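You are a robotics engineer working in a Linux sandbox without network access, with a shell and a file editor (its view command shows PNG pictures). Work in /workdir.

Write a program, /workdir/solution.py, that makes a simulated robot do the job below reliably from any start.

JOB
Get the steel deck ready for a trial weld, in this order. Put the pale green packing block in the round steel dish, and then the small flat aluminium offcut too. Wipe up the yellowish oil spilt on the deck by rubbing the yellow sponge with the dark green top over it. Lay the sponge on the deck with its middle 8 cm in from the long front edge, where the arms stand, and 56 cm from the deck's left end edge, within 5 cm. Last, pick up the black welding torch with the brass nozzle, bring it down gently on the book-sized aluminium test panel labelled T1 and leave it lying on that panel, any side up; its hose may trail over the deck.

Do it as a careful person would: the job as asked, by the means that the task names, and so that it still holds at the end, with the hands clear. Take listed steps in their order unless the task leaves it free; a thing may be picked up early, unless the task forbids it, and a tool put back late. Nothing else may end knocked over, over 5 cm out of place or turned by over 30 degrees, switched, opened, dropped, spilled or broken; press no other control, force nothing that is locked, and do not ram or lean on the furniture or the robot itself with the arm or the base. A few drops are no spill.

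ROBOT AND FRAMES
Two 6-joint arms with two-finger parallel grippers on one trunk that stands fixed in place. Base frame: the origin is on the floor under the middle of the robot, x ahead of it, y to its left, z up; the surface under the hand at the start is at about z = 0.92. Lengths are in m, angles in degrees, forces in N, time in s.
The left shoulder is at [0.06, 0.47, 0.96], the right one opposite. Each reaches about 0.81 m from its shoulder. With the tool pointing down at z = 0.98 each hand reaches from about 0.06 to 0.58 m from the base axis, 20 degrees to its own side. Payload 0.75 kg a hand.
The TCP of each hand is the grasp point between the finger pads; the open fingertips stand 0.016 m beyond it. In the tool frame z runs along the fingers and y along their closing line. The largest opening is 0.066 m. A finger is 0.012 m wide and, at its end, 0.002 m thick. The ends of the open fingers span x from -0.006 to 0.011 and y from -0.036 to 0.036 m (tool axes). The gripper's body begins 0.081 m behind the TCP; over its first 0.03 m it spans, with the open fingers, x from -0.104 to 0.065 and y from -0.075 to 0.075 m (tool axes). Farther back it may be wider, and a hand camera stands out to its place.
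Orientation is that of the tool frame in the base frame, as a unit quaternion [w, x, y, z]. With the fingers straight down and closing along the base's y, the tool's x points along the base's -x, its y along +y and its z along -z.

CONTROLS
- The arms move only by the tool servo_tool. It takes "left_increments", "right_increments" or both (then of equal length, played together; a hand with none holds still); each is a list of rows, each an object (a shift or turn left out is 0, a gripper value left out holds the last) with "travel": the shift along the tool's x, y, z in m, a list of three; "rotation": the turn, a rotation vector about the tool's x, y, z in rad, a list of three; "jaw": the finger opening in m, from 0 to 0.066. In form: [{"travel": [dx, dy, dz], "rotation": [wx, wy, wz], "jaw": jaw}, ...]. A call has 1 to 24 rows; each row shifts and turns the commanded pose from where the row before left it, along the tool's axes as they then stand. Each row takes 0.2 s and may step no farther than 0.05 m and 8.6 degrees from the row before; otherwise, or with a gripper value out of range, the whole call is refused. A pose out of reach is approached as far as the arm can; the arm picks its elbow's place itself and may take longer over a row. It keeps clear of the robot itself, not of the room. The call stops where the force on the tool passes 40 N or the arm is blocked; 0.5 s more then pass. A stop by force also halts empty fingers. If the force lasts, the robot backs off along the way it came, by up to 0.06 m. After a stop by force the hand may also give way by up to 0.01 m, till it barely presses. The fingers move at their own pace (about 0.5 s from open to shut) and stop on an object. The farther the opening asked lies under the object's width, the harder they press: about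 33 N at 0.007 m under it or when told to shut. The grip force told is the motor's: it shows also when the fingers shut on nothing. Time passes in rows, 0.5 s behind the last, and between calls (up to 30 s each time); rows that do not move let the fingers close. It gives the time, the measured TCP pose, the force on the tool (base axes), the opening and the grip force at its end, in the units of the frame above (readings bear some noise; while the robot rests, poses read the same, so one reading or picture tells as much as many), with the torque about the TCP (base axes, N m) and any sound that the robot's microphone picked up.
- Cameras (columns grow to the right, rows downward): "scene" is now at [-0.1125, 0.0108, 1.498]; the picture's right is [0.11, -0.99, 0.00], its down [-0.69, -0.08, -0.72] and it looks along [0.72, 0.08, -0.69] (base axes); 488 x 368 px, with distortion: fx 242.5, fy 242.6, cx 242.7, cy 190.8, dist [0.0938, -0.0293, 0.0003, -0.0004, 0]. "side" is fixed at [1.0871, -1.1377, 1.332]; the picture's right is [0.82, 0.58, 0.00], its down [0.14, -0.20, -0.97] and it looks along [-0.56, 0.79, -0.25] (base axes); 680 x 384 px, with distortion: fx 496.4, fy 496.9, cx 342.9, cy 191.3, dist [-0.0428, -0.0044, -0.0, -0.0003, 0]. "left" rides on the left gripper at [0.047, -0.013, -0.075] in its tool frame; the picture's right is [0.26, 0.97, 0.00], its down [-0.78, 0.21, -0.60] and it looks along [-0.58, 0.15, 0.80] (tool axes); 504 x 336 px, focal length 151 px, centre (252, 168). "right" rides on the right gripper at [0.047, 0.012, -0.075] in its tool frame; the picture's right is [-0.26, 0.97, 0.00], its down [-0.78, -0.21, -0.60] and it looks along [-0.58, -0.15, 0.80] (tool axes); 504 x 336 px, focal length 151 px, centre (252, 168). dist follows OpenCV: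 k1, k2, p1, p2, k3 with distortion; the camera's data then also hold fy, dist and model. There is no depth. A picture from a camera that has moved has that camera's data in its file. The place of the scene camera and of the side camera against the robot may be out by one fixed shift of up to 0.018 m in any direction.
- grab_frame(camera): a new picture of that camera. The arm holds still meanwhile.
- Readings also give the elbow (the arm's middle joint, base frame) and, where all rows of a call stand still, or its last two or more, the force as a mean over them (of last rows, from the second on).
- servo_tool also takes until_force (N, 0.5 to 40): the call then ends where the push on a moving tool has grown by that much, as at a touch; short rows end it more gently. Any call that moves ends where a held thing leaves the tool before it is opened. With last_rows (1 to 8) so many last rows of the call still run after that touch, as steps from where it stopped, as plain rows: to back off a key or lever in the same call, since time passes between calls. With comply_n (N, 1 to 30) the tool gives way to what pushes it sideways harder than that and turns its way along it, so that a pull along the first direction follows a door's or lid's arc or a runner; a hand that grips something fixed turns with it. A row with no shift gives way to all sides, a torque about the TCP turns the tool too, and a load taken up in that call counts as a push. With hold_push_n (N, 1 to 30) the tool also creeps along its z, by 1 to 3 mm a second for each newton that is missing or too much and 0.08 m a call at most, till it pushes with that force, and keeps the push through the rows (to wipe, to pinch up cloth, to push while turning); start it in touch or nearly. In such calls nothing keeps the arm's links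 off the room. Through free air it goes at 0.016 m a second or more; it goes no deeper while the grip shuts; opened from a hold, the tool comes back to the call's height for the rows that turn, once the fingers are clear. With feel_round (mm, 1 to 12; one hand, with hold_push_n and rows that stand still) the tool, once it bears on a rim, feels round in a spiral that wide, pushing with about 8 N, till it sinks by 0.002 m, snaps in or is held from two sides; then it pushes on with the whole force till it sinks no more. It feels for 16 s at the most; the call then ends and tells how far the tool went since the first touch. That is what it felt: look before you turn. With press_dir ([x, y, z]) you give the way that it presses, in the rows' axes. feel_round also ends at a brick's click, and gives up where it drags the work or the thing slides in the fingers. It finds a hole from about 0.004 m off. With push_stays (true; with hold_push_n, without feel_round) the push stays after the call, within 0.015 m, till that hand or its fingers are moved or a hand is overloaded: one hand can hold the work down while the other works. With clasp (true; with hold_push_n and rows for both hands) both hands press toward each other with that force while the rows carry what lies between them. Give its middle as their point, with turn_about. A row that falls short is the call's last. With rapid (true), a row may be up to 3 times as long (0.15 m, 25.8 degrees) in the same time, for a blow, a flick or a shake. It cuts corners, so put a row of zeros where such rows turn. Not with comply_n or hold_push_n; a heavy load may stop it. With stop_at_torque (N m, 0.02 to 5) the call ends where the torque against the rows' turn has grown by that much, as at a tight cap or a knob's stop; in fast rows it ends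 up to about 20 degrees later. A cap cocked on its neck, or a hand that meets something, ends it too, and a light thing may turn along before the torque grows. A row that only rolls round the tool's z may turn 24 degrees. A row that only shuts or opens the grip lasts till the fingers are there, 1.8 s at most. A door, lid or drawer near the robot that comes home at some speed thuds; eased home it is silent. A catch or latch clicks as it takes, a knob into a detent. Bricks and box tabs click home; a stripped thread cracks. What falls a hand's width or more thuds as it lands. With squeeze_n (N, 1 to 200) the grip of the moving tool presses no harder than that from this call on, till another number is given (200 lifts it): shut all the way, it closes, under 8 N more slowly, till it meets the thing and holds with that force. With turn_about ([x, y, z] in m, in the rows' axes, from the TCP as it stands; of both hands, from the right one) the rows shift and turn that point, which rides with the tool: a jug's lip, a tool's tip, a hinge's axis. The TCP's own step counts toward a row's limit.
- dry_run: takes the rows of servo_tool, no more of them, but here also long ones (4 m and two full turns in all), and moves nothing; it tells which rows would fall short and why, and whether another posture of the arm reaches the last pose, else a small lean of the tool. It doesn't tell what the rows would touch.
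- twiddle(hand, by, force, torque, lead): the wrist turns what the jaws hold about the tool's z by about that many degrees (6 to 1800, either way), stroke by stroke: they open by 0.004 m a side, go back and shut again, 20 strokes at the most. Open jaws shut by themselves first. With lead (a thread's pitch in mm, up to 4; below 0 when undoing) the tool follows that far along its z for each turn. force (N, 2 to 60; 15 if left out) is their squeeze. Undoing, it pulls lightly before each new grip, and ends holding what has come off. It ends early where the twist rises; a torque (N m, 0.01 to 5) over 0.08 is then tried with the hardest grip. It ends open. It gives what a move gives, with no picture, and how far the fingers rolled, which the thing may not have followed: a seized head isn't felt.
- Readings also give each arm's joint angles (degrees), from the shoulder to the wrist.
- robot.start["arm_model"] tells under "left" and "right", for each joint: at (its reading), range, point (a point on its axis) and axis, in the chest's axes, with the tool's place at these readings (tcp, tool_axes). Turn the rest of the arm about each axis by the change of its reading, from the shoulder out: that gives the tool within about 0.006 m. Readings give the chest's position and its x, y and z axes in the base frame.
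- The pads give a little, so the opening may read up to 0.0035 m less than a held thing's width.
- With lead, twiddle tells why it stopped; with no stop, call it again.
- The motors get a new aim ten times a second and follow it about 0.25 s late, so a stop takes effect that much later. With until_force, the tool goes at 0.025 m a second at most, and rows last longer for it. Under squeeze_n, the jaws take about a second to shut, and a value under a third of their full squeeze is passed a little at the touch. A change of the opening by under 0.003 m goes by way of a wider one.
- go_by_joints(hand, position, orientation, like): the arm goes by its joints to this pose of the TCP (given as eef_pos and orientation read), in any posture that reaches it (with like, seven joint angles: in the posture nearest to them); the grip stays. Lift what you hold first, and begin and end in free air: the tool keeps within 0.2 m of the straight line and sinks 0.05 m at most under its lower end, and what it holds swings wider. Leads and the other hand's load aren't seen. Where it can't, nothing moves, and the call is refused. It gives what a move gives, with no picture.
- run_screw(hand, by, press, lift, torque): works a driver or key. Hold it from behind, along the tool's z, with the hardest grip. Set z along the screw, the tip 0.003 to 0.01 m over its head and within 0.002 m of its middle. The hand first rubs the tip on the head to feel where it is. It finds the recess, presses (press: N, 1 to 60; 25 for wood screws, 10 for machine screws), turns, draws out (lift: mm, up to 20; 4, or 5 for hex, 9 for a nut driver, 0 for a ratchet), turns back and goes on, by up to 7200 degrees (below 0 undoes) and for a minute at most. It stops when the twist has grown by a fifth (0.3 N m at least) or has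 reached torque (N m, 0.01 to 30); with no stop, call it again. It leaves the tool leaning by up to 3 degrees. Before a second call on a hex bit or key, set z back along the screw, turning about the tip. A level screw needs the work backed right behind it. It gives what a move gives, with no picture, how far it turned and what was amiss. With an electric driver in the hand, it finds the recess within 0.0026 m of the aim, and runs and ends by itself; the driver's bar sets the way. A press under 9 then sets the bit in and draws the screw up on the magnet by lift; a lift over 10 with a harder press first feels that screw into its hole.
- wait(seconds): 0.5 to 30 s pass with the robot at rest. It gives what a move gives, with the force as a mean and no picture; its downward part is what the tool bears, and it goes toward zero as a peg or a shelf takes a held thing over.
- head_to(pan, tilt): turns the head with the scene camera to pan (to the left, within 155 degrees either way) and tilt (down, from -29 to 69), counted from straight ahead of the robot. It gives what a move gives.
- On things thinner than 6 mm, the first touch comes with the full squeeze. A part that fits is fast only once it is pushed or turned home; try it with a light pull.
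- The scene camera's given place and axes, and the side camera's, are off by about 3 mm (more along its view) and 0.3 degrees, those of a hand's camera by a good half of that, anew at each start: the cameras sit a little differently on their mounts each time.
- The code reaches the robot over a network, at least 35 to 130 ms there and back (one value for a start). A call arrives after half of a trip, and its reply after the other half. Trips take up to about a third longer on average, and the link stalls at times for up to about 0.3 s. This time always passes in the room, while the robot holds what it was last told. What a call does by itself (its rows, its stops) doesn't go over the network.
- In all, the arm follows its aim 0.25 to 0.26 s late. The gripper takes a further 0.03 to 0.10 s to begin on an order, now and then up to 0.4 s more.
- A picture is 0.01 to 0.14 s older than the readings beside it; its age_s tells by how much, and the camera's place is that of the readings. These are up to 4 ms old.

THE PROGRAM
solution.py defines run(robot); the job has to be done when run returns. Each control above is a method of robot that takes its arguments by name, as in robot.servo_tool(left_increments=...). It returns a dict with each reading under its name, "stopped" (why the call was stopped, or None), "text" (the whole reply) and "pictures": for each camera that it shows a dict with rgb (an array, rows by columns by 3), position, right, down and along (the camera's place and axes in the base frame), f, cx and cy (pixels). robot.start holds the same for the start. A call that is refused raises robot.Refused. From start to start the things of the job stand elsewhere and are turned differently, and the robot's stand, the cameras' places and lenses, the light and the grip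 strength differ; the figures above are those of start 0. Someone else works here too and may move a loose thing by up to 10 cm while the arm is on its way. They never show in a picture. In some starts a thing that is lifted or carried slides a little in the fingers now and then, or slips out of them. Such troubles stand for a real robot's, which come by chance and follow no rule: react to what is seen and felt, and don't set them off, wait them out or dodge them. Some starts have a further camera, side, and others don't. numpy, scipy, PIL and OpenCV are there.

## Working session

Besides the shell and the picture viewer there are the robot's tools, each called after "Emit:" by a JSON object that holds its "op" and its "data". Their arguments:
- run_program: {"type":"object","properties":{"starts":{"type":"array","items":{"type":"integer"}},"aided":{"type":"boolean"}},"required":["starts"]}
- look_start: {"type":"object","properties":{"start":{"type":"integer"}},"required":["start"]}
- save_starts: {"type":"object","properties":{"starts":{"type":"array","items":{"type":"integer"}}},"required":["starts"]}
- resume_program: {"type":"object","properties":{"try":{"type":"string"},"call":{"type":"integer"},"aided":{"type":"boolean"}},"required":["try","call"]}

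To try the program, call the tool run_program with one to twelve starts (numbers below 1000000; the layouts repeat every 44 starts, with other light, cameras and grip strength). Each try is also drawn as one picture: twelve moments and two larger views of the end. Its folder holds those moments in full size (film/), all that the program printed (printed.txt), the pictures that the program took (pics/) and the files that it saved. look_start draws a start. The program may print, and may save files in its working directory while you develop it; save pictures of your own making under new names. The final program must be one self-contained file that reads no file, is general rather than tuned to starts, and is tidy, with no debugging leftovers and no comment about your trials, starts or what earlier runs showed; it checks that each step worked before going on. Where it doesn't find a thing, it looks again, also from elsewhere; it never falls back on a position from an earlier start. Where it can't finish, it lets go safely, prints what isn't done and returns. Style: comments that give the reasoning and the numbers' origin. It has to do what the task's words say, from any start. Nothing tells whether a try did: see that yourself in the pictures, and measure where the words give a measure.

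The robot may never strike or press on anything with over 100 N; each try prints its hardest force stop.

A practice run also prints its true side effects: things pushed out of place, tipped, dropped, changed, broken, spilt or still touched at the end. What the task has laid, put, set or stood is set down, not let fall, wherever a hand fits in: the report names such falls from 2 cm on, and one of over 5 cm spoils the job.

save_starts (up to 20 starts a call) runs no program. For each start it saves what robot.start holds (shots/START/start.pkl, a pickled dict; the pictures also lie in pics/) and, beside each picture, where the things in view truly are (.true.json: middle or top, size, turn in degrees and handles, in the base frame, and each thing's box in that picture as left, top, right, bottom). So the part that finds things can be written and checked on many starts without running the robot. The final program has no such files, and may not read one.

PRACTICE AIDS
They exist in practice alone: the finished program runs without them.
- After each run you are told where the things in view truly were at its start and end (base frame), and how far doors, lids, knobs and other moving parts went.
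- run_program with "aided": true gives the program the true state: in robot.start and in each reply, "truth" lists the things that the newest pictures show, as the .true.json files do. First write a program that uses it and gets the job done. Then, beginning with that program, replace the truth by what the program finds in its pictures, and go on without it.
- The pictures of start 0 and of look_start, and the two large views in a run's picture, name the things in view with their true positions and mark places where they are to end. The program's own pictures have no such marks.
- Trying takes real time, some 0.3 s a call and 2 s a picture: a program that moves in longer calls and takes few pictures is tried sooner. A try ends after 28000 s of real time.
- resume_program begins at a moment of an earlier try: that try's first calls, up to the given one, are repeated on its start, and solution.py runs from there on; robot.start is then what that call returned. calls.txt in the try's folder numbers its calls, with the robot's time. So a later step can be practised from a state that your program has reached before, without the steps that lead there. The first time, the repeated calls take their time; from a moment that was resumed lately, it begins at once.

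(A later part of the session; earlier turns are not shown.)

```bash
cd /workdir && wc -l src/* && cat src/p0_head* src/p1_view* src/p2_solid*
```

```text
  111 src/p0_head.py
  134 src/p1_view.py
  121 src/p2_solid.py
  102 src/p3_edges.py
   47 src/p4_deck.py
   71 src/p5_torch.py
  231 src/p6_arm.py
  145 src/p7_plan.py
  252 src/p8_cell.py
  300 src/p9_job.py
 1514 total
"""Gets the steel deck ready for a trial weld.

The head camera surveys the deck and says roughly where things are. The arm's
readings are some millimetres and degrees off, so every grasp is then aimed
with that hand's own camera, and every height is found by touch. Each step is
checked by eye or by the grip and is tried again from a new look if it failed.

Lengths are in m, forces in N, angles in rad unless a name says degrees.
"""
from collections import namedtuple

import cv2
import numpy as np
from scipy.optimize import least_squares
from scipy.spatial.transform import Rotation

DECK_Z = 0.92
UP = np.array([0.0, 0.0, 1.0])
SIDES = ("left", "right")

# The robot, from its description and its arm model.
SHOULDER = {"left": np.array([0.06, 0.47, 0.96]), "right": np.array([0.06, -0.47, 0.96])}
WRIST_TO_TCP = 0.2
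# Upper arm and forearm measure 0.606. Near that stretch, friction reads as a
# force that stops the arm, so it works well short of it where it can.
EASY_STRETCH, TRAVEL_STRETCH, FULL_STRETCH = 0.515, 0.55, 0.572
JAW_OPEN = 0.066
TRAVEL_Z = DECK_Z + 0.13    # an empty hand at any lean clears all that lies within its reach
TIP_BEYOND_TCP = 0.016

# The things' measured sizes: length, width, height.
PANEL_SIZE = (0.26, 0.15, 0.022)
BLOCK_SIZE = (0.072, 0.040, 0.016)
OFFCUT_SIZE = (0.060, 0.024, 0.006)
SPONGE_SIZE = (0.090, 0.060, 0.032)
PANEL_Z = DECK_Z + PANEL_SIZE[2]
DISH_RIM_RADIUS, DISH_RIM_Z = 0.073, DECK_Z + 0.042
DISH_FLOOR_RADIUS, DISH_FLOOR_Z = 0.065, DECK_Z + 0.014


class Setback(Exception):
    """A step went wrong in a way that a new look and another try may mend."""


# ---------------------------------------------------------------- geometry

def turn(vector):
    """Rotation matrix of a rotation vector."""
    return cv2.Rodrigues(np.asarray(vector, float))[0]


def heading(yaw):
    """Level unit vector at this yaw."""
    return np.array([np.cos(yaw), np.sin(yaw), 0.0])


def bearing(vector):
    return float(np.arctan2(vector[1], vector[0]))


def wrap(angle, period=2 * np.pi):
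    return (angle + period / 2) % period - period / 2


def gap(a, b):
    """Level distance between two points."""
    return float(np.hypot(a[0] - b[0], a[1] - b[1]))


def at_height(point, z):
    return np.array([point[0], point[1], z])


def oblong(length, width, z=0.0, radius=0.0):
    """Outline of a level rectangle about the origin, with rounded corners if asked."""
    points = []
    for quarter, (sx, sy) in enumerate(((1, 1), (-1, 1), (-1, -1), (1, -1))):
        corner = np.array([sx * (length / 2 - radius), sy * (width / 2 - radius), z])
        steps = np.linspace(0, 1, 4) if radius else [0.0]
        points += [corner + radius * heading((quarter + s) * np.pi / 2) for s in steps]
    return np.array(points)


def box(size):
    """Corners of a box that stands on the origin."""
    return np.vstack([oblong(*size[:2]), oblong(*size)])


def lattice(xs, ys, zs=(0.0,)):
    return np.array([(x, y, z) for x in xs for y in ys for z in zs], float)


class Pose:
    """Where a thing lies: the middle of its foot, the yaw of its long axis, and its size as it lies."""

    def __init__(self, point, yaw=0.0, size=None):
        self.point = np.array(point, float)
        self.yaw = float(yaw)
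        self.size = size

    def place(self, local):
        return np.asarray(local) @ turn(self.yaw * UP).T + self.point

    def local(self, points):
        return (np.asarray(points) - self.point) @ turn(self.yaw * UP)

    def inside(self, points):
        """How far inside its outline points lie, seen from above; negative outside."""
        return (np.array(self.size[:2]) / 2 - np.abs(self.local(points)[..., :2])).min(-1)


# ---------------------------------------------------------------- pictures

def blur(image, sigma):
    return cv2.GaussianBlur(image, (0, 0), sigma)


def grow(mask, pixels):
    disc = cv2.getStructuringElement(cv2.MORPH_ELLIPSE, (2 * pixels + 1, 2 * pixels + 1))
    return cv2.dilate(mask.astype(np.uint8), disc) > 0


def blobs(mask, least):
    """The connected parts of a mask that have at least so many pixels, largest first."""
    count, labels, stats, _ = cv2.connectedComponentsWithStats(mask.astype(np.uint8))
    order = sorted(range(1, count), key=lambda i: -stats[i, cv2.CC_STAT_AREA])
    return [labels == i for i in order if stats[i, cv2.CC_STAT_AREA] >= least]


def sample(image, pixels):
    """Bilinear values at an array of (column, row) pairs; zero outside the image."""
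    flat = np.asarray(pixels, np.float32).reshape(-1, 2)
    columns = 1024                              # remap takes maps of limited height only
    padded = np.resize(flat, (-(-len(flat) // columns), columns, 2))
    values = cv2.remap(image, padded, None, cv2.INTER_LINEAR)
    values = values.reshape((-1,) + image.shape[2:])[:len(flat)]
    return values.reshape(np.shape(pixels)[:-1] + image.shape[2:])


class View:
    """A picture with its camera, in colours that are measured against the grey deck."""

    def __init__(self, picture):
        self.rgb = np.asarray(picture["rgb"], np.float32)
        self.eye = np.array(picture["position"], float)
        self.axes = np.array([picture["right"], picture["down"], picture["along"]], float)
        self.focal = np.array([picture["f"], picture.get("fy", picture["f"])], float)
        self.centre = np.array([picture["cx"], picture["cy"]]) - 0.5    # to pixel indices
        self.dist = np.array(picture.get("dist", np.zeros(5)), float)
        self.hidden = np.zeros(self.rgb.shape[:2], bool)
        self.tcp = None                         # a hand's camera: the point it errs about

    def balance(self):
        """Takes out exposure and colour cast; most of what is lit near the robot is bare metal."""
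        x, y = np.meshgrid(np.arange(0.25, 0.8, 0.005), np.arange(-0.6, 0.6, 0.005))
        pixels, seen = self.look_up(np.stack([x, y, np.full_like(x, DECK_Z)], -1))
        colours = sample(self.rgb, pixels[seen]) if seen.sum() > 50 else self.rgb[~self.hidden]
        lit = colours[(colours.max(1) > 80) & (colours.max(1) < 245)]
        lit = lit if len(lit) > 50 else colours + 1
        white = np.median(lit / lit[:, 1:2], axis=0) * np.median(lit[:, 1])
        red, green, blue = np.moveaxis(blur(self.rgb, 0.7) / white.astype(np.float32), 2, 0)
        unclipped = self.rgb.max(2) < 250       # a clipped highlight has a false tint
        self.light = (self.rgb / white.astype(np.float32)).mean(2)
        self.value = np.maximum(np.maximum(red, green), blue)
        self.green = (green - red) * unclipped
        self.yellow = (green - blue) * unclipped
        return self

    def nudged(self, error):
        """Eye and axes once the hand is leant about x and y through its TCP and raised."""
        lean = turn([error[0], error[1], 0.0])
        return self.tcp + lean @ (self.eye - self.tcp) + error[2] * UP, self.axes @ lean.T

    def project(self, points, error=None):
        eye, axes = (self.eye, self.axes) if error is None else self.nudged(error)
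        local = (np.asarray(points) - eye) @ axes.T
        flat = local[..., :2] / np.maximum(local[..., 2:], 1e-3)
        if self.dist.any():
            # The tangential terms come to under a fifth of a pixel. The polynomial
            # folds back far outside the picture, hence the cap on the radius.
            r2 = np.minimum((flat ** 2).sum(-1, keepdims=True), 2.2)
            flat = flat * (1 + self.dist[0] * r2 + self.dist[1] * r2 ** 2 + self.dist[4] * r2 ** 3)
        return flat * self.focal + self.centre

    def look_up(self, points, error=None):
        """The points' pixels, and which of them are in the picture and not behind the robot."""
        pixels = self.project(points, error)
        rows, columns = self.hidden.shape
        seen = (pixels >= 1).all(-1) & (pixels <= (columns - 2, rows - 2)).all(-1)
        index = np.where(seen[..., None], np.rint(pixels), 0).astype(int)
        return pixels, seen & ~self.hidden[index[..., 1], index[..., 0]]

    def rays(self, pixels):
        flat = (np.asarray(pixels, float) - self.centre) / self.focal
        if self.dist.any():
            flat = cv2.undistortPoints(flat.reshape(-1, 1, 2), np.eye(3), self.dist).reshape(flat.shape)
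        return flat @ self.axes[:2] + self.axes[2]

    def on_level(self, pixels, z):
        """Where the pixels' rays meet the level at height z; far away if they don't."""
        rays = self.rays(pixels)
        return self.eye + rays * (z - self.eye[2]) / np.minimum(rays[..., 2:], -1e-3)

    def hide(self, points, margin):
        """Marks the convex outline of these points as not showing the deck."""
        points = np.asarray(points)
        points = points[(points - self.eye) @ self.axes[2] > 0.005]
        if len(points) < 3:
            return
        mask = np.zeros(self.hidden.shape, np.uint8)
        hull = cv2.convexHull(np.clip(np.rint(self.project(points)), -9999, 9999).astype(np.int32))
        cv2.fillConvexPoly(mask, hull, 1)
        self.hidden |= grow(mask, margin)


class Map:
    """A view's level at some height, seen from straight above on a regular grid."""

    def __init__(self, view, middle, half, cell):
        self.cell = cell
        self.origin = np.array(middle, float) - (half[0], half[1], 0.0)
        rows, columns = np.indices((int(2 * half[0] / cell) + 1, int(2 * half[1] / cell) + 1))
        self.points = self.origin + cell * np.stack([rows, columns, 0 * rows], -1)
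        pixels, self.seen = view.look_up(self.points)
        self.pixels = pixels.astype(np.float32)

    def of(self, image):
        return cv2.remap(image, self.pixels, None, cv2.INTER_LINEAR, borderMode=cv2.BORDER_REPLICATE)

    def cells(self, points):
        """(column, row) pairs of points, as sample takes them."""
        return ((np.asarray(points) - self.origin) / self.cell)[..., 1::-1]


# A finger's bulk in tool axes, y counted outward from its pad; fitted round its outline in the picture.
FINGER_BULK = np.array([(x, y, z) for z, xs, ys in ((0.017, (-0.007, 0.008), (0.0, 0.004)),
                                                    (-0.03, (-0.012, 0.016), (0.0, 0.042)),
                                                    (-0.06, (-0.022, 0.021), (0.0, 0.07)))
                        for x in xs for y in ys])


def finger_bulks(jaw):
    return [(FINGER_BULK + (0, jaw / 2, 0)) * (1, sign, 1) for sign in (1, -1)]


# ---------------------------------------------------------------- the block and the sponge

# How far a hand's lean (about x and y) and height may be from what is believed.
HAND_DOUBT = np.array([0.045, 0.045, 0.004])

# The block's long sides lean inward. The sponge is 25 mm of yellow foam under a
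# green layer; after a fall it may lie with the foam up, or on its side.
BLOCK_SHAPE = np.vstack([oblong(*BLOCK_SIZE[:2]), oblong(BLOCK_SIZE[0], 0.028, BLOCK_SIZE[2])])
GREEN_LAYER = np.vstack([oblong(*SPONGE_SIZE[:2], z, 0.007) for z in (0.025, SPONGE_SIZE[2])])
FOAM_UP = np.vstack([oblong(*SPONGE_SIZE[:2], z, 0.007) for z in (0.007, SPONGE_SIZE[2])])
SPONGE_ON_SIDE = (SPONGE_SIZE[0], SPONGE_SIZE[2], SPONGE_SIZE[1])


def green_patches(view, block):
    """Masks of the green patches that have the block's tint, or else the sponge top's.

    Against the deck, the block is about half as much yellower as it is greener,
    the sponge's top 0.8 times as much, and the torch's teal rings hardly at all.
    """
    least = 8 if view.tcp is None else 40
    greenness = view.green / np.maximum(view.value, 0.3) * ~view.hidden     # alike in light and shade
    for patch in blobs(greenness > 0.065, least):
        strong = patch & (view.green >= np.median(view.green[patch]))
        tint = np.median(view.yellow[strong]) / np.median(view.green[strong])
        depth = np.median(greenness[strong])
        is_block = 0.2 < tint < 0.66 and 0.08 < depth < 0.27
        is_sponge = not is_block and 0.55 < tint < 1.3 and depth > 0.16
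        if is_block if block else is_sponge:
            # A little under half the colour's strength marks the outline however soft the picture is.
            yield from blobs(patch & (greenness > 0.4 * np.median(greenness[patch])), least)[:1]


def outline_of(view, patch):
    """Pixels round a patch, without those where the robot or the picture's frame cuts it."""
    fine = cv2.resize(blur(patch.astype(np.float32), 0.7), None, fx=3, fy=3) > 0.5
    contours, _ = cv2.findContours(fine.astype(np.uint8), cv2.RETR_EXTERNAL, cv2.CHAIN_APPROX_NONE)
    if not contours:
        return np.zeros((0, 2))
    pixels = (max(contours, key=len)[::3, 0] + 0.5) / 3 - 0.5
    cut = grow(view.hidden, 2)
    cut[:2] = cut[-2:] = cut[:, :2] = cut[:, -2:] = True
    index = np.rint(pixels).astype(int)
    return pixels[~cut[index[:, 1], index[:, 0]]]


def hull_distance(corners, pixels):
    """How far each pixel lies outside (positive) the convex outline of the corners."""
    hull = corners[cv2.convexHull(corners.astype(np.float32), returnPoints=False)[:, 0]]
    sides = np.roll(hull, -1, 0) - hull
    normals = sides[:, ::-1] * (1, -1) / (np.linalg.norm(sides, axis=1, keepdims=True) + 1e-9)
    return (pixels @ normals.T - (hull * normals).sum(1)).max(1)


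def fit_shape(view, patch, shape, z):
    """Fits a convex shape that stands at height z to a patch.

    Seen from a hand, the known size and the perspective also tell how the hand
    truly leans and how high it is. Returns a score (the overlap of shape and
    patch, less a toll on an unlikely error), the pose and that error of the hand.
    """
    pixels = outline_of(view, patch)
    if len(pixels) < 8:
        return 0.0, None, None
    spots = view.on_level(np.argwhere(patch)[:, ::-1], z + shape[:, 2].mean())
    middle = spots.mean(0)
    # Neighbouring outline pixels err together, so they count as about 40 findings.
    weight = min(1.0, np.sqrt(40 / len(pixels))) / 0.6
    free = 3 if view.tcp is None else 6

    def corners(q):
        return view.project(Pose((q[0], q[1], z), q[2]).place(shape), q[3:] if len(q) > 3 else None)

    def misfit(q):
        off = hull_distance(corners(q), pixels)
        return np.r_[weight * off / (1 + (off / 1.5) ** 2) ** 0.25, q[3:] / HAND_DOUBT[:len(q) - 3]]

    scale = np.r_[0.002, 0.002, 0.05, HAND_DOUBT / 3]
    fits = [least_squares(misfit, (middle[0], middle[1], yaw), x_scale=scale[:3], max_nfev=15)
            for yaw in np.arange(4) * np.pi / 4]
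    start = np.r_[min(fits, key=lambda fit: fit.cost).x, np.zeros(free - 3)]
    q = least_squares(misfit, start, x_scale=scale[:free], max_nfev=30).x
    drawn = np.zeros(patch.shape, np.uint8)
    hull = cv2.convexHull(np.clip(np.rint(corners(q) * 8), -30000, 30000).astype(np.int32))
    cv2.fillConvexPoly(drawn, hull, 1, shift=3)
    drawn = (drawn > 0) & ~view.hidden
    overlap = (drawn & patch).sum() / (drawn | patch).sum()
    error = np.r_[q[3:], np.zeros(6 - free)]
    return overlap - 0.01 * ((error / HAND_DOUBT) ** 2).sum(), Pose((q[0], q[1], z), q[2]), error


def best_fit(view, options, z, near, reach):
    """The best of several (patch, shape, size) that lie within reach of a point: (score, pose, hand error)."""
    best = (0.0, None, None)
    for patch, shape, size in options:
        if gap(view.on_level(np.argwhere(patch).mean(0)[::-1], z + size[2] / 2), near) < reach:
            score, pose, error = fit_shape(view, patch, shape, z)
            if score > best[0]:
                best = (score, Pose(pose.point, pose.yaw, size), error)
    return best


def find_block(view, z, near, reach):
    patches = list(green_patches(view, True))
    options = [(patch, BLOCK_SHAPE, BLOCK_SIZE) for patch in patches]
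    if z == DISH_FLOOR_Z:
        # The dish mirrors the block's colour, but far more dimly than its lit faces show it.
        lit = [blobs(patch & (view.green > 0.5 * np.percentile(view.green[patch], 95)), 1)[0] for patch in patches]
        options = [(patch, shape, BLOCK_SIZE) for patch in lit for shape in (BLOCK_SHAPE, BLOCK_SHAPE[4:])]
    return best_fit(view, options, z, near, reach)


def find_sponge(view, z, near, reach):
    options = [(patch, GREEN_LAYER, SPONGE_SIZE) for patch in green_patches(view, False)]
    yellowness = view.yellow / np.maximum(view.value, 0.3) * ~view.hidden
    for patch in blobs((yellowness > 0.3) & (view.green > -0.6 * view.yellow), 40):
        whole = blobs(patch | ((view.green > 0.03) & (yellowness > 0.1) & grow(patch, 30)), 1)[0]
        options += [(patch, FOAM_UP, SPONGE_SIZE)] if patch.sum() > 0.6 * whole.sum() else []
        options += [(whole, box(SPONGE_ON_SIDE), SPONGE_ON_SIDE)]
    return best_fit(view, options, z, near, reach)
```

```bash
cd /workdir && cat src/p3_edges* src/p4_deck* src/p5_torch*
```

```text
# ---------------------------------------------------------------- bare metal things, by their edges

class Edges:
    """The slopes of a map's brightness. Metal on metal shows little else than its outline."""

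    def __init__(self, view, level, faint):
        self.light = level.of(view.light)
        shade = blur(np.log(np.maximum(self.light, 0.05)), 0.7)
        self.slope = [cv2.Sobel(shade, -1, 0, 1) / 8, cv2.Sobel(shade, -1, 1, 0) / 8]     # along x, along y
        self.seen, self.faint = level.seen, faint

    def across(self, yaw):
        """0 to 1: how clearly an edge runs across this direction. One of slope `faint` counts half."""
        cos, sin = np.float32([np.cos(yaw), np.sin(yaw)])
        normal = np.abs(self.slope[0] * cos + self.slope[1] * sin)
        askew = np.abs(self.slope[1] * cos - self.slope[0] * sin)
        return blur(np.where(self.seen, normal / (normal + 2 * askew + self.faint), np.float32(0.15)), 0.8)


class Hairlines:
    """The thin dark lines of a map, and the dark flanks of its steps; soft shadows don't count."""

    def __init__(self, view, level, faint):
        self.light = level.of(view.light)
        shade = blur(np.log(np.maximum(self.light, 0.05)), 0.9)
        self.bend = [cv2.Sobel(shade, -1, dx, dy) / (4 * faint) for dx, dy in ((0, 2), (1, 1), (2, 0))]
        self.seen = level.seen

    def across(self, yaw):
        """Up to 1 on a line across this direction. Grain gives either sign and cancels along a side."""
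        cos, sin = np.float32([np.cos(yaw), np.sin(yaw)])
        bend = self.bend[0] * cos ** 2 + self.bend[1] * 2 * cos * sin + self.bend[2] * sin ** 2
        return np.where(self.seen, np.clip(bend, -1, 1), np.float32(0.1))


def mean_over(image, outline, cell):
    """For each cell of a map, the mean over a line or convex area that is placed about that cell."""
    half = int(np.abs(outline).max() / cell) + 2
    kernel = np.zeros((2 * half + 1, 2 * half + 1), np.float32)
    cv2.fillConvexPoly(kernel, np.rint((outline[:, 1::-1] / cell + half) * 8).astype(np.int32), 1.0, shift=3)
    return cv2.filter2D(image, -1, kernel / kernel.sum(), borderType=cv2.BORDER_REPLICATE)


def search_oblong(level, edges, size, plain):
    """The place and yaw at which all four sides of an oblong lie best on edges: (score, pose).

    plain is 1 where the map looks like the thing's top, and less where it doesn't.
    """
    best = (0.0, None)
    for yaw in np.radians(np.arange(-90, 90, 3)):
        frame = Pose(np.zeros(3), yaw)
        corners = frame.place(oblong(*size[:2]))
        long_sides, ends = edges.across(yaw + np.pi / 2), edges.across(yaw)
        sides = [mean_over((long_sides, ends)[i % 2], corners[[i, (i + 1) % 4]], level.cell) for i in range(4)]
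        # A cell's slack allows for a scale error. By the geometric mean, one
        # strong line can't make up for sides that aren't there.
        sides = [cv2.dilate(side, np.ones((3, 3))) for side in sides]
        score = np.prod(np.maximum(sides, 0.0) + np.float32(0.05), axis=0) ** 0.25
        score *= mean_over(plain, 0.85 * corners, level.cell)
        cell = np.unravel_index(score.argmax(), score.shape)
        if score[cell] > best[0]:
            best = (float(score[cell]), Pose(level.points[cell] - size[2] * UP, yaw, size))
    return best


def find_panel(view):
    level = Map(view, (0.45, -0.15, PANEL_Z), (0.33, 0.6), 0.003)
    edges = Edges(view, level, 0.012)
    bright = np.clip((edges.light - 0.5) / 0.65, 0, 1)      # aluminium is brighter than the steel
    return search_oblong(level, edges, PANEL_SIZE, np.where(level.seen, bright, np.float32(0.7)))


def find_offcut(view, z, near, reach):
    """Looks from a hand, within reach of a point, for the offcut lying at height z: (score, pose)."""
    level = Map(view, at_height(near, z + OFFCUT_SIZE[2]), (reach + 0.035,) * 2, 0.001)
    lines = Hairlines(view, level, 0.008)
    # The panel's label is of about the same size, but bears dark writing. The block and the oil have colour.
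    marked = lines.light < 0.8 * cv2.medianBlur(np.uint8(np.clip(lines.light * 100, 0, 255)), 21) / 100
    tinted = np.maximum(np.abs(level.of(view.green)), level.of(view.yellow)) > 0.09
    plain = np.where(level.seen, np.where(marked | tinted | (lines.light < 0.5), -8.0, 1.0), 0.6)
    return search_oblong(level, lines, OFFCUT_SIZE, plain.astype(np.float32))


def find_dish(view, near, reach):
    """The place where both the rim and the edge of the floor lie best on edges: (score, pose)."""
    cell = 0.003 if view.tcp is None else 0.0015
    yaws = np.arange(20) * np.pi / 20
    score = 1.0
    for radius, z in ((DISH_RIM_RADIUS, DISH_RIM_Z), (DISH_FLOOR_RADIUS, DISH_FLOOR_Z)):
        level = Map(view, at_height(near, z), np.minimum(reach, (0.3, 0.7)) + DISH_RIM_RADIUS, cell)
        edges = Edges(view, level, 0.02)
        ring = 0.0
        for yaw in yaws:
            found = np.dstack([edges.across(yaw) * level.seen, level.seen]).astype(np.float32)
            for spoke in (radius * heading(yaw), -radius * heading(yaw)):
                ring += cv2.warpAffine(found, np.c_[np.eye(2), -spoke[1::-1] / cell], level.seen.shape[::-1])
        # The fingers and what they hold may hide up to half of the circle at no cost.
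        score = score * np.sqrt(ring[..., 0] / np.maximum(ring[..., 1], len(yaws)))
    best = np.unravel_index(score.argmax(), score.shape)
    return float(score[best]), Pose(at_height(level.points[best], DECK_Z))


# ---------------------------------------------------------------- the deck and the oil

def find_corner(view):
    """The deck's front left corner, with the yaw that points from the front edge inward; or None."""
    x, y = np.meshgrid(np.arange(0.1, 0.5, 0.003), np.arange(-0.4, 1.0, 0.003), indexing="ij")
    shade = np.log(np.maximum(view.light, 0.05))
    ahead = np.abs(y[0]) < 0.35                 # the stretch of the front edge between the arms
    best = None
    for yaw in np.radians(np.arange(-10, 10.1, 0.5)):
        points = Pose((0, 0, DECK_Z), yaw).place(np.stack([x, y, 0 * x], -1))
        pixels, seen = view.look_up(points)
        flat = sample(shade, pixels)
        # Coming from the robot, the plate's dark side gives way to its top, which stays bright.
        rise = np.median((flat[4:] - flat[:-4])[:, ahead], axis=1)
        profile = np.median(flat[:, ahead], axis=1)
        stays_bright = np.array([profile[i + 4:i + 40].min() > -0.5 for i in range(len(rise) - 1)] + [False])
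        front = int((rise * stays_bright).argmax())
        if stays_bright[front] and (best is None or rise[front] > best[0]):
            best = (rise[front], front + 2, points, flat, seen, yaw)
    if best is None or best[0] < 0.1:
        return None
    _, front, points, flat, seen, yaw = best

    # The left edge is a line square to the front edge, just where that one ends.
    top = slice(front + 4, front + 70)
    step = np.abs(flat[top, 4:] - flat[top, :-4]) * (seen[top, 4:] & seen[top, :-4])
    line = np.minimum(step, 0.25).mean(0)
    lip = np.clip(flat[front + 2] - flat[front - 2], 0, 0.15)
    ends = np.array([lip[max(i - 25, 0):i + 1].mean() - lip[i + 3:i + 28].mean() for i in range(len(line))])
    score = line * np.maximum(ends, 0) * (y[0, 2:-2] > 0.2)
    return Pose(points[front, score.argmax() + 2], yaw) if score.max() > 0.002 else None


def oil_spots(view, middle, half, least):
    """The patches, as arrays of points, that are yellower than the deck by at least so much.

    Oil is about 0.15 yellower than the deck and neither greener nor redder. That
    tells it from rust and brass, which are redder, and from the far yellower sponge.
    """
    level = Map(view, at_height(middle, DECK_Z), half, 0.003)
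    yellow, green = level.of(view.yellow), level.of(view.green)
    patches = blobs((yellow - np.median(yellow[level.seen]) > least) & level.seen, 6)
    return [level.points[patch] for patch in patches
            if np.percentile(yellow[patch], 90) < 0.28 and np.median(np.abs(green[patch])) < 0.04
            and np.median(level.of(view.value)[patch]) > 0.55]


# ---------------------------------------------------------------- the torch

# The torch's pose is that of its handle, with the yaw toward the hose.
HANDLE_RADIUS = 0.018
HANDLE_RISE = 0.021                 # of its axis over what it lies on
HANDLE_SIZE = (0.137, 2 * HANDLE_RADIUS, HANDLE_RISE + HANDLE_RADIUS)
RINGS_AT = np.array([0.021, 0.0, 0.0])
NOZZLE_AT = np.array([-0.185, -0.034, 0.0])
NOZZLE_ROOT_AT = np.array([-0.165, -0.02, 0.0])
TORCH_MIDDLE_AT = np.array([-0.06, -0.015, 0.0])
NOZZLE_RADIUS = 0.011
NOZZLE_SIZE = (0.056, 2 * NOZZLE_RADIUS, 2 * NOZZLE_RADIUS)
NOZZLE_SHAPE = np.array([(x, r * np.cos(a), NOZZLE_RADIUS + r * np.sin(a))
                         for x, r in ((-0.028, 0.009), (0.0, NOZZLE_RADIUS), (0.028, 0.009))
                         for a in np.arange(8) * np.pi / 4])


def teal_spots(view, z, near, reach):
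    """The middles of the few most teal patches at this height."""
    level = Map(view, at_height(near, z), (min(reach, 0.4), reach), 0.002)
    plausible = (view.yellow < 0.5 * view.green) & (view.light < 0.7)
    teal = blur(level.of(blur(view.green * plausible, 0.8)) * level.seen, 3)      # merges the three rings
    for _ in range(4):
        peak = np.unravel_index(teal.argmax(), teal.shape)
        if teal[peak] < 0.02:
            return
        patch = next(patch for patch in blobs(teal > 0.6 * teal[peak], 1) if patch[peak])
        yield level.points[patch].mean(0)
        teal[grow(patch, 12)] = 0


def find_torch(view, z, near, reach):
    """Teal rings on a thick dark bar that has a red trigger ahead of them: (score, pose)."""
    dark = np.clip((0.65 - view.light) / 0.25, 0, 1) * (view.green > -0.1)
    red = np.clip((-view.green - 0.05) / 0.1, 0, 1) * (view.yellow < 0.08)
    bar = np.arange(-0.075, 0.036, 0.01)
    # Each cue: a picture, where on the torch it should be high, and what counts where that is hidden.
    cues = ((dark, lattice(bar, (-0.014, -0.007, 0, 0.007, 0.014)), 0.7),                     # handle
            (1 - dark, lattice(bar, (-0.032, -0.024, 0.024, 0.032)), 0.5),                    # deck beside it
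            (0.5 + dark / 2, lattice(np.arange(-0.15, -0.09, 0.01), (-0.004, 0, 0.004)), 0.9),    # neck
            (0.4 + 6 * red, lattice((-0.055, -0.045, -0.035), np.arange(-0.035, 0.036, 0.007)), 0.4))    # trigger
    best = (0.0, None)
    # What shows of the rings is their upper side. That places them along the handle,
    # while the ray through their middle goes on to meet the handle's axis.
    for upper in teal_spots(view, z + HANDLE_RISE + 0.75 * HANDLE_RADIUS, near, reach):
        spot = view.on_level(view.project(upper), z + HANDLE_RISE)
        for yaw in np.radians(np.arange(0, 360, 3)):
            spots = spot + np.arange(-0.012, 0.0121, 0.0015)[:, None] * heading(yaw + np.pi / 2)
            score = 1.0
            for image, local, unknown in cues:
                pixels, seen = view.look_up(spots[:, None] + local @ turn(yaw * UP).T)
                score = score * np.minimum(np.where(seen, sample(image, pixels), unknown).mean(1), 1.0)
            if score.max() > best[0]:
                axis = Pose(at_height(spots[score.argmax()], z), yaw)
                best = (float(score.max()), Pose(axis.place(axis.local(upper) * (1, 0, 0) - RINGS_AT), yaw, HANDLE_SIZE))
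    return best


def find_nozzle(view, torch, z):
    """The brass piece about 0.19 m ahead of the handle's middle, with its yaw toward the handle; or None."""
    brass = (view.green < -0.04) & (view.yellow > 0.05) & ~view.hidden
    reach = 1 if view.tcp is None else 4        # closes the highlight that runs along it
    for patch in blobs(~grow(~grow(brass, reach), reach), 12 if view.tcp is None else 150):
        along, across, _ = torch.local(view.on_level(np.argwhere(patch).mean(0)[::-1], z + NOZZLE_RADIUS))
        if abs(along - NOZZLE_AT[0]) < 0.05 and abs(across) < 0.08:
            score, pose, _ = fit_shape(view, patch, NOZZLE_SHAPE, z)
            if score > 0.35:
                return Pose(pose.point, torch.yaw + wrap(pose.yaw - torch.yaw, np.pi), NOZZLE_SIZE)
    return None
```

```bash
cd /workdir && cat src/p6_arm* src/p7_plan*
```

```text
# ---------------------------------------------------------------- the arms

def tool_axes(yaw, pitch=0.0, roll=0.0):
    """Fingers down and closing across yaw, then leant forward (pitch) and to the left (roll)."""
    return turn(yaw * UP) @ turn([roll, 0, 0]) @ turn([0, -pitch, 0]) @ np.diag([-1.0, 1.0, -1.0])


def nearer_side(point):
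    return min(SIDES, key=lambda side: gap(point, SHOULDER[side]))


def stretch(side, points, axes):
    """Distance from the shoulder to the wrist with the TCP at these points."""
    return np.linalg.norm(points - WRIST_TO_TCP * axes[:, 2] - SHOULDER[side], axis=-1)


def drawn_in(side, point, axes):
    """The point, moved level toward the shoulder as far as an easy stretch needs."""
    wrist = point - WRIST_TO_TCP * axes[:, 2] - SHOULDER[side]
    excess = np.hypot(wrist[0], wrist[1]) - np.sqrt(TRAVEL_STRETCH ** 2 - wrist[2] ** 2)
    return point - max(excess, 0.0) * heading(bearing(wrist))


class Arm:
    """One arm. Poses are where the hand truly is, as far as its error has been seen."""

    def __init__(self, robot, side):
        self.robot, self.side = robot, side
        self.reading = robot.start
        self.aim, self.aim_axes = self.read_pose()      # what the servo was last told
        self.error = np.zeros(3)                        # lean about x and y, and rise
        self.camera_offsets = []                        # seen along the closing line
        self.load = None                                # corners of what it holds, in tool axes
        self.held_width = 0.0
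        self.parked = False

    def read_pose(self):
        w, x, y, z = self.reading[self.side + "_orientation"]
        return np.array(self.reading[self.side + "_eef_pos"]), Rotation.from_quat([x, y, z, w]).as_matrix()

    @property
    def lean(self):
        return turn([self.error[0], self.error[1], 0.0])

    @property
    def point(self):
        return self.read_pose()[0] + self.error[2] * UP

    @property
    def axes(self):
        return self.lean @ self.read_pose()[1]

    @property
    def jaw(self):
        return self.reading[self.side + "_gripper_width"]

    def rows(self, aim, aim_axes, stride, jaw=None):
        """Rows for a straight way from the present aim to a new one, which is noted as told."""
        spin = Rotation.from_matrix(self.aim_axes.T @ aim_axes).as_rotvec()
        shift = aim - self.aim
        count = int(max(1, np.ceil(np.linalg.norm(shift) / stride), np.ceil(np.linalg.norm(spin) / 0.14)))
        rows = [{"travel": (shift / count @ self.aim_axes @ turn(spin * i / count)).tolist(),
                 "rotation": (spin / count).tolist()} for i in range(count)]
        if jaw is not None:
            rows[0]["jaw"] = float(np.clip(jaw, 0.0, JAW_OPEN))
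        self.aim, self.aim_axes = np.array(aim, float), aim_axes
        return rows

    def play(self, rows, **options):
        """Sends the rows; returns why they were stopped, if they were."""
        self.parked = False
        for first in range(0, len(rows), 24):
            self.reading = self.robot.servo_tool(**{self.side + "_increments": rows[first:first + 24]}, **options)
            if self.reading["stopped"] or "hold_push_n" in options:
                self.aim, self.aim_axes = self.read_pose()      # these leave the servo aiming where the tool is
            self.check_hold()
            if self.reading["stopped"]:
                return self.reading["stopped"]
        return None

    def drive(self, aim, aim_axes, stride, jaw=None, **options):
        """Takes the aim straight to a new one; returns why the arm was stopped, if it was."""
        for _ in range(5):
            stopped = self.play(self.rows(aim, aim_axes, stride, jaw), **options)
            # Soft foam that only shifts in the fingers is also reported as gone. The grip says that it isn't.
            if "left the tool" not in (stopped or ""):
                return stopped
        return None

    def move(self, point, axes=None, jaw=None, stride=0.04, **options):
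        axes = self.aim_axes if axes is None else self.lean.T @ axes
        return self.drive(np.asarray(point) - self.error[2] * UP, axes, stride, jaw, **options)

    def shift(self, by, stride=0.04):
        return self.drive(self.aim + by, self.aim_axes, stride)

    def set_jaw(self, jaw, **options):
        return self.drive(self.aim, self.aim_axes, 1.0, jaw, **options)

    def settle(self, point, within=0.002, tries=3, slack=0.0):
        """Friction and sag leave the tool up to 20 mm off its aim; this moves the aim to make up.

        Up to slack, an error in height is left as it is.
        """
        for _ in range(tries):
            off = point - self.point
            off[2] -= np.clip(off[2], -slack, slack)
            if np.linalg.norm(off) < within or self.shift(0.85 * off * min(1.0, 0.02 / np.linalg.norm(off))):
                return

    def go(self, point, axes=None, jaw=None, stride=0.04):
        """A move through free air. Friction alone may stop one, so it gets a second, slower try."""
        axes = self.lean @ self.aim_axes if axes is None else axes
        if self.move(point, axes, jaw, stride) and self.move(point, axes, jaw, stride / 2):
            raise Setback(f"the {self.side} arm was stopped on its way")

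    def rise(self, z, stride=0.02):
        """Up to this height by the readings: on its way up the tool trails its aim, the more so with a load."""
        for _ in range(5):
            if self.point[2] > z - 0.004:
                return
            self.shift(drawn_in(self.side, at_height(self.point, z + 0.004), self.axes) - self.point, stride)

    def travel(self, point, axes, jaw):
        """Takes the empty hand up, across above everything, and down to this pose."""
        self.rise(TRAVEL_Z - 0.02)
        if gap(point, self.point) > 0.03 or np.trace(axes.T @ self.axes) < 2.9:
            self.go(drawn_in(self.side, at_height(point, max(point[2], TRAVEL_Z)), axes), axes, jaw)
        self.go(point, axes, jaw, 0.02)

    def park(self):
        """Out of the head camera's way and the other arm's."""
        if self.parked:
            return
        self.rise(TRAVEL_Z - 0.02)
        self.error = np.zeros(3)                # it goes with the posture
        point, axes = SHOULDER[self.side] + (0.21, 0.0, 0.19), tool_axes(0.0)
        self.go(point, axes, JAW_OPEN)
        # After a stop, the aim is known only to a degree or so. A move by joints sets it exactly.
        x, y, z, w = Rotation.from_matrix(axes).as_quat()
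        self.reading = self.robot.go_by_joints(hand=self.side, position=point.tolist(), orientation=[w, x, y, z],
                                               like=self.reading[self.side + "_joint angles"])
        self.parked = True

    def lower(self, z):
        """Comes straight down, in short steps, on what should stop the TCP at about height z.

        On the way down, friction alone reads as 5 to 9 N upward. A touch is 4.5 N
        beyond what the last free steps read; a 4 mm step adds about as much again.
        """
        free = 11.0
        while self.point[2] > z - 0.02:
            before = self.point[2]
            step = np.clip(before - (z + 0.01), 0.004, 0.012)
            stopped = self.shift(-step * UP)
            push = self.reading[self.side + "_contact_force"][2]
            if stopped or push > free + 4.5:
                self.shift(0.005 * UP)          # friction keeps it there, but now barely pressing
                return
            if before - self.point[2] > 0.75 * step:
                free = np.clip(push, 6.0, free)

    def shut(self, jaw, squeeze, thing):
        """Closes on a thing, and from now on watches that it stays."""
        self.set_jaw(jaw, squeeze_n=squeeze)
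        self.set_jaw(jaw)                       # lets a soft grip finish closing
        self.load = (thing.place(box(thing.size)) - self.point) @ self.axes
        self.held_width = self.jaw
        self.check_hold()

    def check_hold(self):
        if self.load is None:
            return
        # Fingers that were told to stop at a width show a loss by their force alone.
        if self.jaw < 0.5 * self.held_width or self.reading[self.side + "_grasp_force"] < 1.5:
            self.load = None
            raise Setback(f"the {self.side} hand lost its grip")

    def release(self, jaw):
        """Opens to this width, makes sure of it, and draws back along the fingers."""
        self.load, jaw = None, min(jaw, JAW_OPEN)
        if jaw < JAW_OPEN:
            self.set_jaw(jaw - 0.005, squeeze_n=200)        # a first little way lets a hard thing settle
        for _ in range(3):
            self.set_jaw(jaw, squeeze_n=200)
            if self.jaw > jaw - 0.001:
                break
            # The tips are dragging. A change of under 3 mm would not be made, hence the step back.
            self.drive(self.aim + 0.003 * UP, self.aim_axes, 1.0, min(self.jaw, jaw - 0.005))
        self.shift(-0.06 * self.axes[:, 2], 0.015)

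    def hide_in(self, view):
        """Marks where this arm may stand in the head camera's picture."""
        cube = lattice((-1, 1), (-1, 1), (-1, 1))
        joints = (SHOULDER[self.side], np.array(self.reading[self.side + "_elbow"]),
                  self.point - WRIST_TO_TCP * self.axes[:, 2])
        for near, far in zip(joints, joints[1:]):
            view.hide(np.vstack([near + 0.035 * cube, far + 0.035 * cube]), 1)
        hand = np.vstack([cube * (0.075, 0.08, 0.06) - (0.02, 0, 0.14), cube * (0.01, 0.04, 0) + (0, 0, 0.016)])
        for bulk in [hand] + ([] if self.load is None else [self.load]):
            view.hide(bulk @ self.axes.T + self.point, 3)

    def check_camera(self, view):
        """The camera sits a little off on its mount; the open fingers' inner edges show how far."""
        point, axes = self.read_pose()
        x, y = np.meshgrid(np.linspace(-0.002, 0.004, 7), np.arange(0.028, 0.041, 0.0001))
        edges = []
        for sign in (1, -1):
            across = np.stack([x, sign * y, np.full_like(x, TIP_BEYOND_TCP)], -1) @ axes.T + point
            light = sample(view.rgb.mean(2), view.project(across)).mean(1) + 1
            fall = np.log(light[:-12] / light[12:])
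            if fall.max() < 0.5:
                return                  # something dark lies behind the fingertip
            edges.append(sign * np.average(y[6:-6, 0], weights=np.maximum(fall - fall.max() / 2, 0)))
        if abs(edges[0] - edges[1] - JAW_OPEN) < 0.005:
            self.camera_offsets.append(np.mean(edges))

    def look(self):
        view = View(self.robot.grab_frame(camera=self.side)["pictures"][self.side])
        if self.jaw > JAW_OPEN - 0.0005:
            self.check_camera(view)
        view.tcp, axes = self.read_pose()
        view.eye -= axes[:, 1] * np.median(self.camera_offsets or [0.0])
        view.eye, view.axes = view.nudged(self.error)
        view.tcp = self.point
        for bulk in finger_bulks(self.jaw) + ([] if self.load is None else [self.load]):
            view.hide(bulk @ self.axes.T + self.point, 4)
        view.hidden[300:] = True        # the gripper's own body may show along the lower border
        return view.balance()


# ---------------------------------------------------------------- choosing grips and places

# How a thing is taken: the opening beforehand, the share of its width that the
# fingers are told to close to, their force, how far their tips stay above the
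# ground, the most pitch and roll in degrees, and the places along it.
Hold = namedtuple("Hold", "jaw shut_to squeeze tip_rise pitch roll offsets")
HOLDS = {
    # A hard squeeze on the block's sloping sides shoots it out of the fingers.
    "block": Hold(JAW_OPEN, 0.0, 8, 0.0, 45, 10, (0.0,)),
    # A rolled hand would pass over the 6 mm offcut with one fingertip.
    "offcut": Hold(0.056, 0.0, 200, 0.0, 45, 5, (0.0,)),
    # Squashed to 0.58 the foam pushes back with 7 N. The tips must not scrape when wiping.
    # Rolled any further, the open fingers no longer straddle it.
    "sponge": Hold(JAW_OPEN, 0.58, 200, 0.011, 55, 15, (0.0, -0.01, -0.02, -0.028)),
    "nozzle": Hold(0.05, 0.0, 200, 0.0, 45, 15, (0.012,)),
    # The trigger ends 30 mm ahead of the rings; a finger pitched further would press it.
    "torch": Hold(JAW_OPEN, 0.0, 200, 0.0, 15, 20, (RINGS_AT[0],)),
}

# The gripper's body in tool axes, from the robot's description with 5 mm to spare.
BODY = np.vstack([lattice(np.linspace(-0.109, 0.07, 8), np.linspace(-0.08, 0.08, 7), (-0.076,)),
                  lattice((0.07,), np.linspace(-0.08, 0.08, 7), (-0.105, -0.135))])
# A finger is a wedge: points on its back, with y counted from its pad.
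FINGER_BACK = np.array([(x, y, z) for y, z in ((0.002, 0.016), (0.012, 0.0), (0.025, -0.024), (0.04, -0.055))
                        for x in (-0.007, 0.009)])


def heights(things, points):
    """The height of what stands under each point. The one thing without a size is the round dish."""
    top = np.full(np.shape(points)[:-1], DECK_Z)
    for thing in things:
        if thing.size is None:
            radius = np.linalg.norm((points - thing.point)[..., :2], axis=-1)
            z = np.interp(radius, (DISH_FLOOR_RADIUS, DISH_RIM_RADIUS, DISH_RIM_RADIUS + 0.006),
                          (DISH_FLOOR_Z, DISH_RIM_Z, DISH_RIM_Z), right=DECK_Z)
        else:
            z = np.where(thing.inside(points) > -0.003, thing.point[2] + thing.size[2], DECK_Z)
        top = np.maximum(top, z)
    return top


def footprint(size, margin=0.0):
    return lattice(np.linspace(-1, 1, 7) * (size[0] / 2 + margin), np.linspace(-1, 1, 5) * (size[1] / 2 + margin))


def facing(side, pose):
    """The pose of a thing whose ends are alike, with the yaw that points away from this shoulder."""
    outward = bearing(pose.point - SHOULDER[side])
    return Pose(pose.point, outward + wrap(pose.yaw - outward, np.pi), pose.size)


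class Grip:
    """How a hand stands to a thing. Kept from pick to place, it sets the thing down level."""

    def __init__(self, name, side, pitch, roll=0.0, offset=0.0):
        self.name, self.side, self.hold = name, side, HOLDS[name]
        self.pitch, self.roll, self.offset = pitch, roll, offset

    def fingers(self, jaw):
        return np.vstack([(FINGER_BACK + (0, jaw / 2, 0)) * (1, sign, 1) for sign in (1, -1)])

    def axes(self, yaw):
        return tool_axes(yaw, self.pitch, self.roll)

    def point(self, pose, jaw):
        """The TCP that puts the fingertips at their height over the thing's foot, and neither below it."""
        axes = self.axes(0.0)
        lower_tip = -(self.fingers(jaw) @ axes[2]).min()
        return pose.place((self.offset, 0.0, max(lower_tip, TIP_BEYOND_TCP + self.hold.tip_rise)))

    def squared(self):
        """The grip once the thing is lifted: flat sides turn square to the pads."""
        return Grip(self.name, self.side, self.pitch, 0.0, self.offset)

    def strain(self, spots, yaw, things, size=None):
        """How awkward it is to take a thing at these spots, or to put one of this size there.

        About 1 is easy; infinite is out of reach or would run into something.
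        """
        jaw = self.hold.jaw if size is None else min(size[1] + 0.008, JAW_OPEN)
        axes, frame = self.axes(yaw), Pose(np.zeros(3), yaw)
        tcp = self.point(frame, jaw)
        bulk = np.vstack([BODY, self.fingers(jaw)]) @ axes.T + tcp
        if size is not None:
            bulk = np.vstack([bulk, frame.place(footprint(size))])
        spots = np.atleast_2d(spots)
        span = stretch(self.side, spots + tcp, axes)
        clash = (heights(things, spots[:, None] + bulk) - spots[:, None, 2] - bulk[:, 2]).max(1)
        outward = spots - SHOULDER[self.side]
        twist = np.abs(wrap(yaw - np.arctan2(outward[:, 1], outward[:, 0])))
        cost = ((self.pitch / 0.45) ** 2 + 2 * abs(self.roll) / np.radians(self.hold.roll) + 60 * max(-self.offset, 0)
                + (np.maximum(span - EASY_STRETCH, 0) / 0.03) ** 2 + 0.2 * twist ** 2 + np.maximum(clash, 0) / 0.005)
        return np.where((span < FULL_STRETCH) & (clash < 0.01) & (twist < 2.6), cost, np.inf)


def grips_for(name, pose, things):
    """Ways to take a thing, easiest first: (strain, grip, the pose with the hand's yaw).

    Of each hand and pitch, only the plain grip and the easiest rolled or shifted one are kept.
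    """
    hold, ways = HOLDS[name], {}
    for side in SIDES:
        if gap(pose.point, SHOULDER[side]) > FULL_STRETCH + WRIST_TO_TCP + 0.03:
            continue
        faced = pose if name in ("torch", "nozzle") else facing(side, pose)
        for pitch, roll, offset in lattice(np.arange(0, hold.pitch + 1, 5), np.arange(-hold.roll, hold.roll + 1, 5),
                                           hold.offsets):
            grip = Grip(name, side, np.radians(pitch), np.radians(roll), offset)
            strain, kind = float(grip.strain(faced.point, faced.yaw, things)[0]), (side, pitch, roll != 0 or offset < 0)
            if strain < ways.get(kind, [np.inf])[0]:
                ways[kind] = (strain, grip, faced)
    return sorted(ways.values(), key=lambda way: way[0])


def easiest(grip, places, things):
    """Of some (pose, drawback) places, the one where the held thing is put most easily: (cost, pose)."""
    return min(((drawback + float(grip.strain(pose.point, pose.yaw, things, pose.size)[0]), pose)
                for pose, drawback in places), key=lambda way: way[0])


def wipe_path(grip, size, oil, things):
    """Poses of the sponge that take it over all of the oil: (cost, poses)."""
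    middle = (oil.min(0) + oil.max(0)) / 2
    best = (np.inf, None)
    for yaw in bearing(middle - SHOULDER[grip.side]) + np.radians(np.arange(-90, 91, 15)):
        frame = Pose(middle, yaw)
        # The sponge's ends go 18 mm past the oil, for what the cameras and the
        # arm are off. The strokes go sideways till its middle is at the oil's edge.
        half = np.abs(frame.local(oil)).max(0)
        along, across = max(half[0] + 0.018 - size[0] / 2, 0.008), max(half[1], 0.025)
        turns = [(0, 0), (0, 1), (0, -1), (1, -1), (1, 1), (-1, 1), (-1, -1), (1, -1), (1, 1), (0, 1), (0, -1),
                 (-1, -1), (-1, 1), (0, 0)]
        shares = np.linspace(1, 0, 6)
        cost, poses = 0.0, []
        for u, v in turns:
            # A stroke is cut short where it would leave the reach or meet something.
            spots = frame.place(shares[:, None] * (u * along, v * across, 0.0))
            strain = grip.strain(spots, yaw, things, size) + 10 * (1 - shares)
            cost += strain.min() / len(turns)
            poses.append(Pose(spots[strain.argmin()], yaw, size))
        if cost < best[0]:
            best = (cost, poses)
    return best
```

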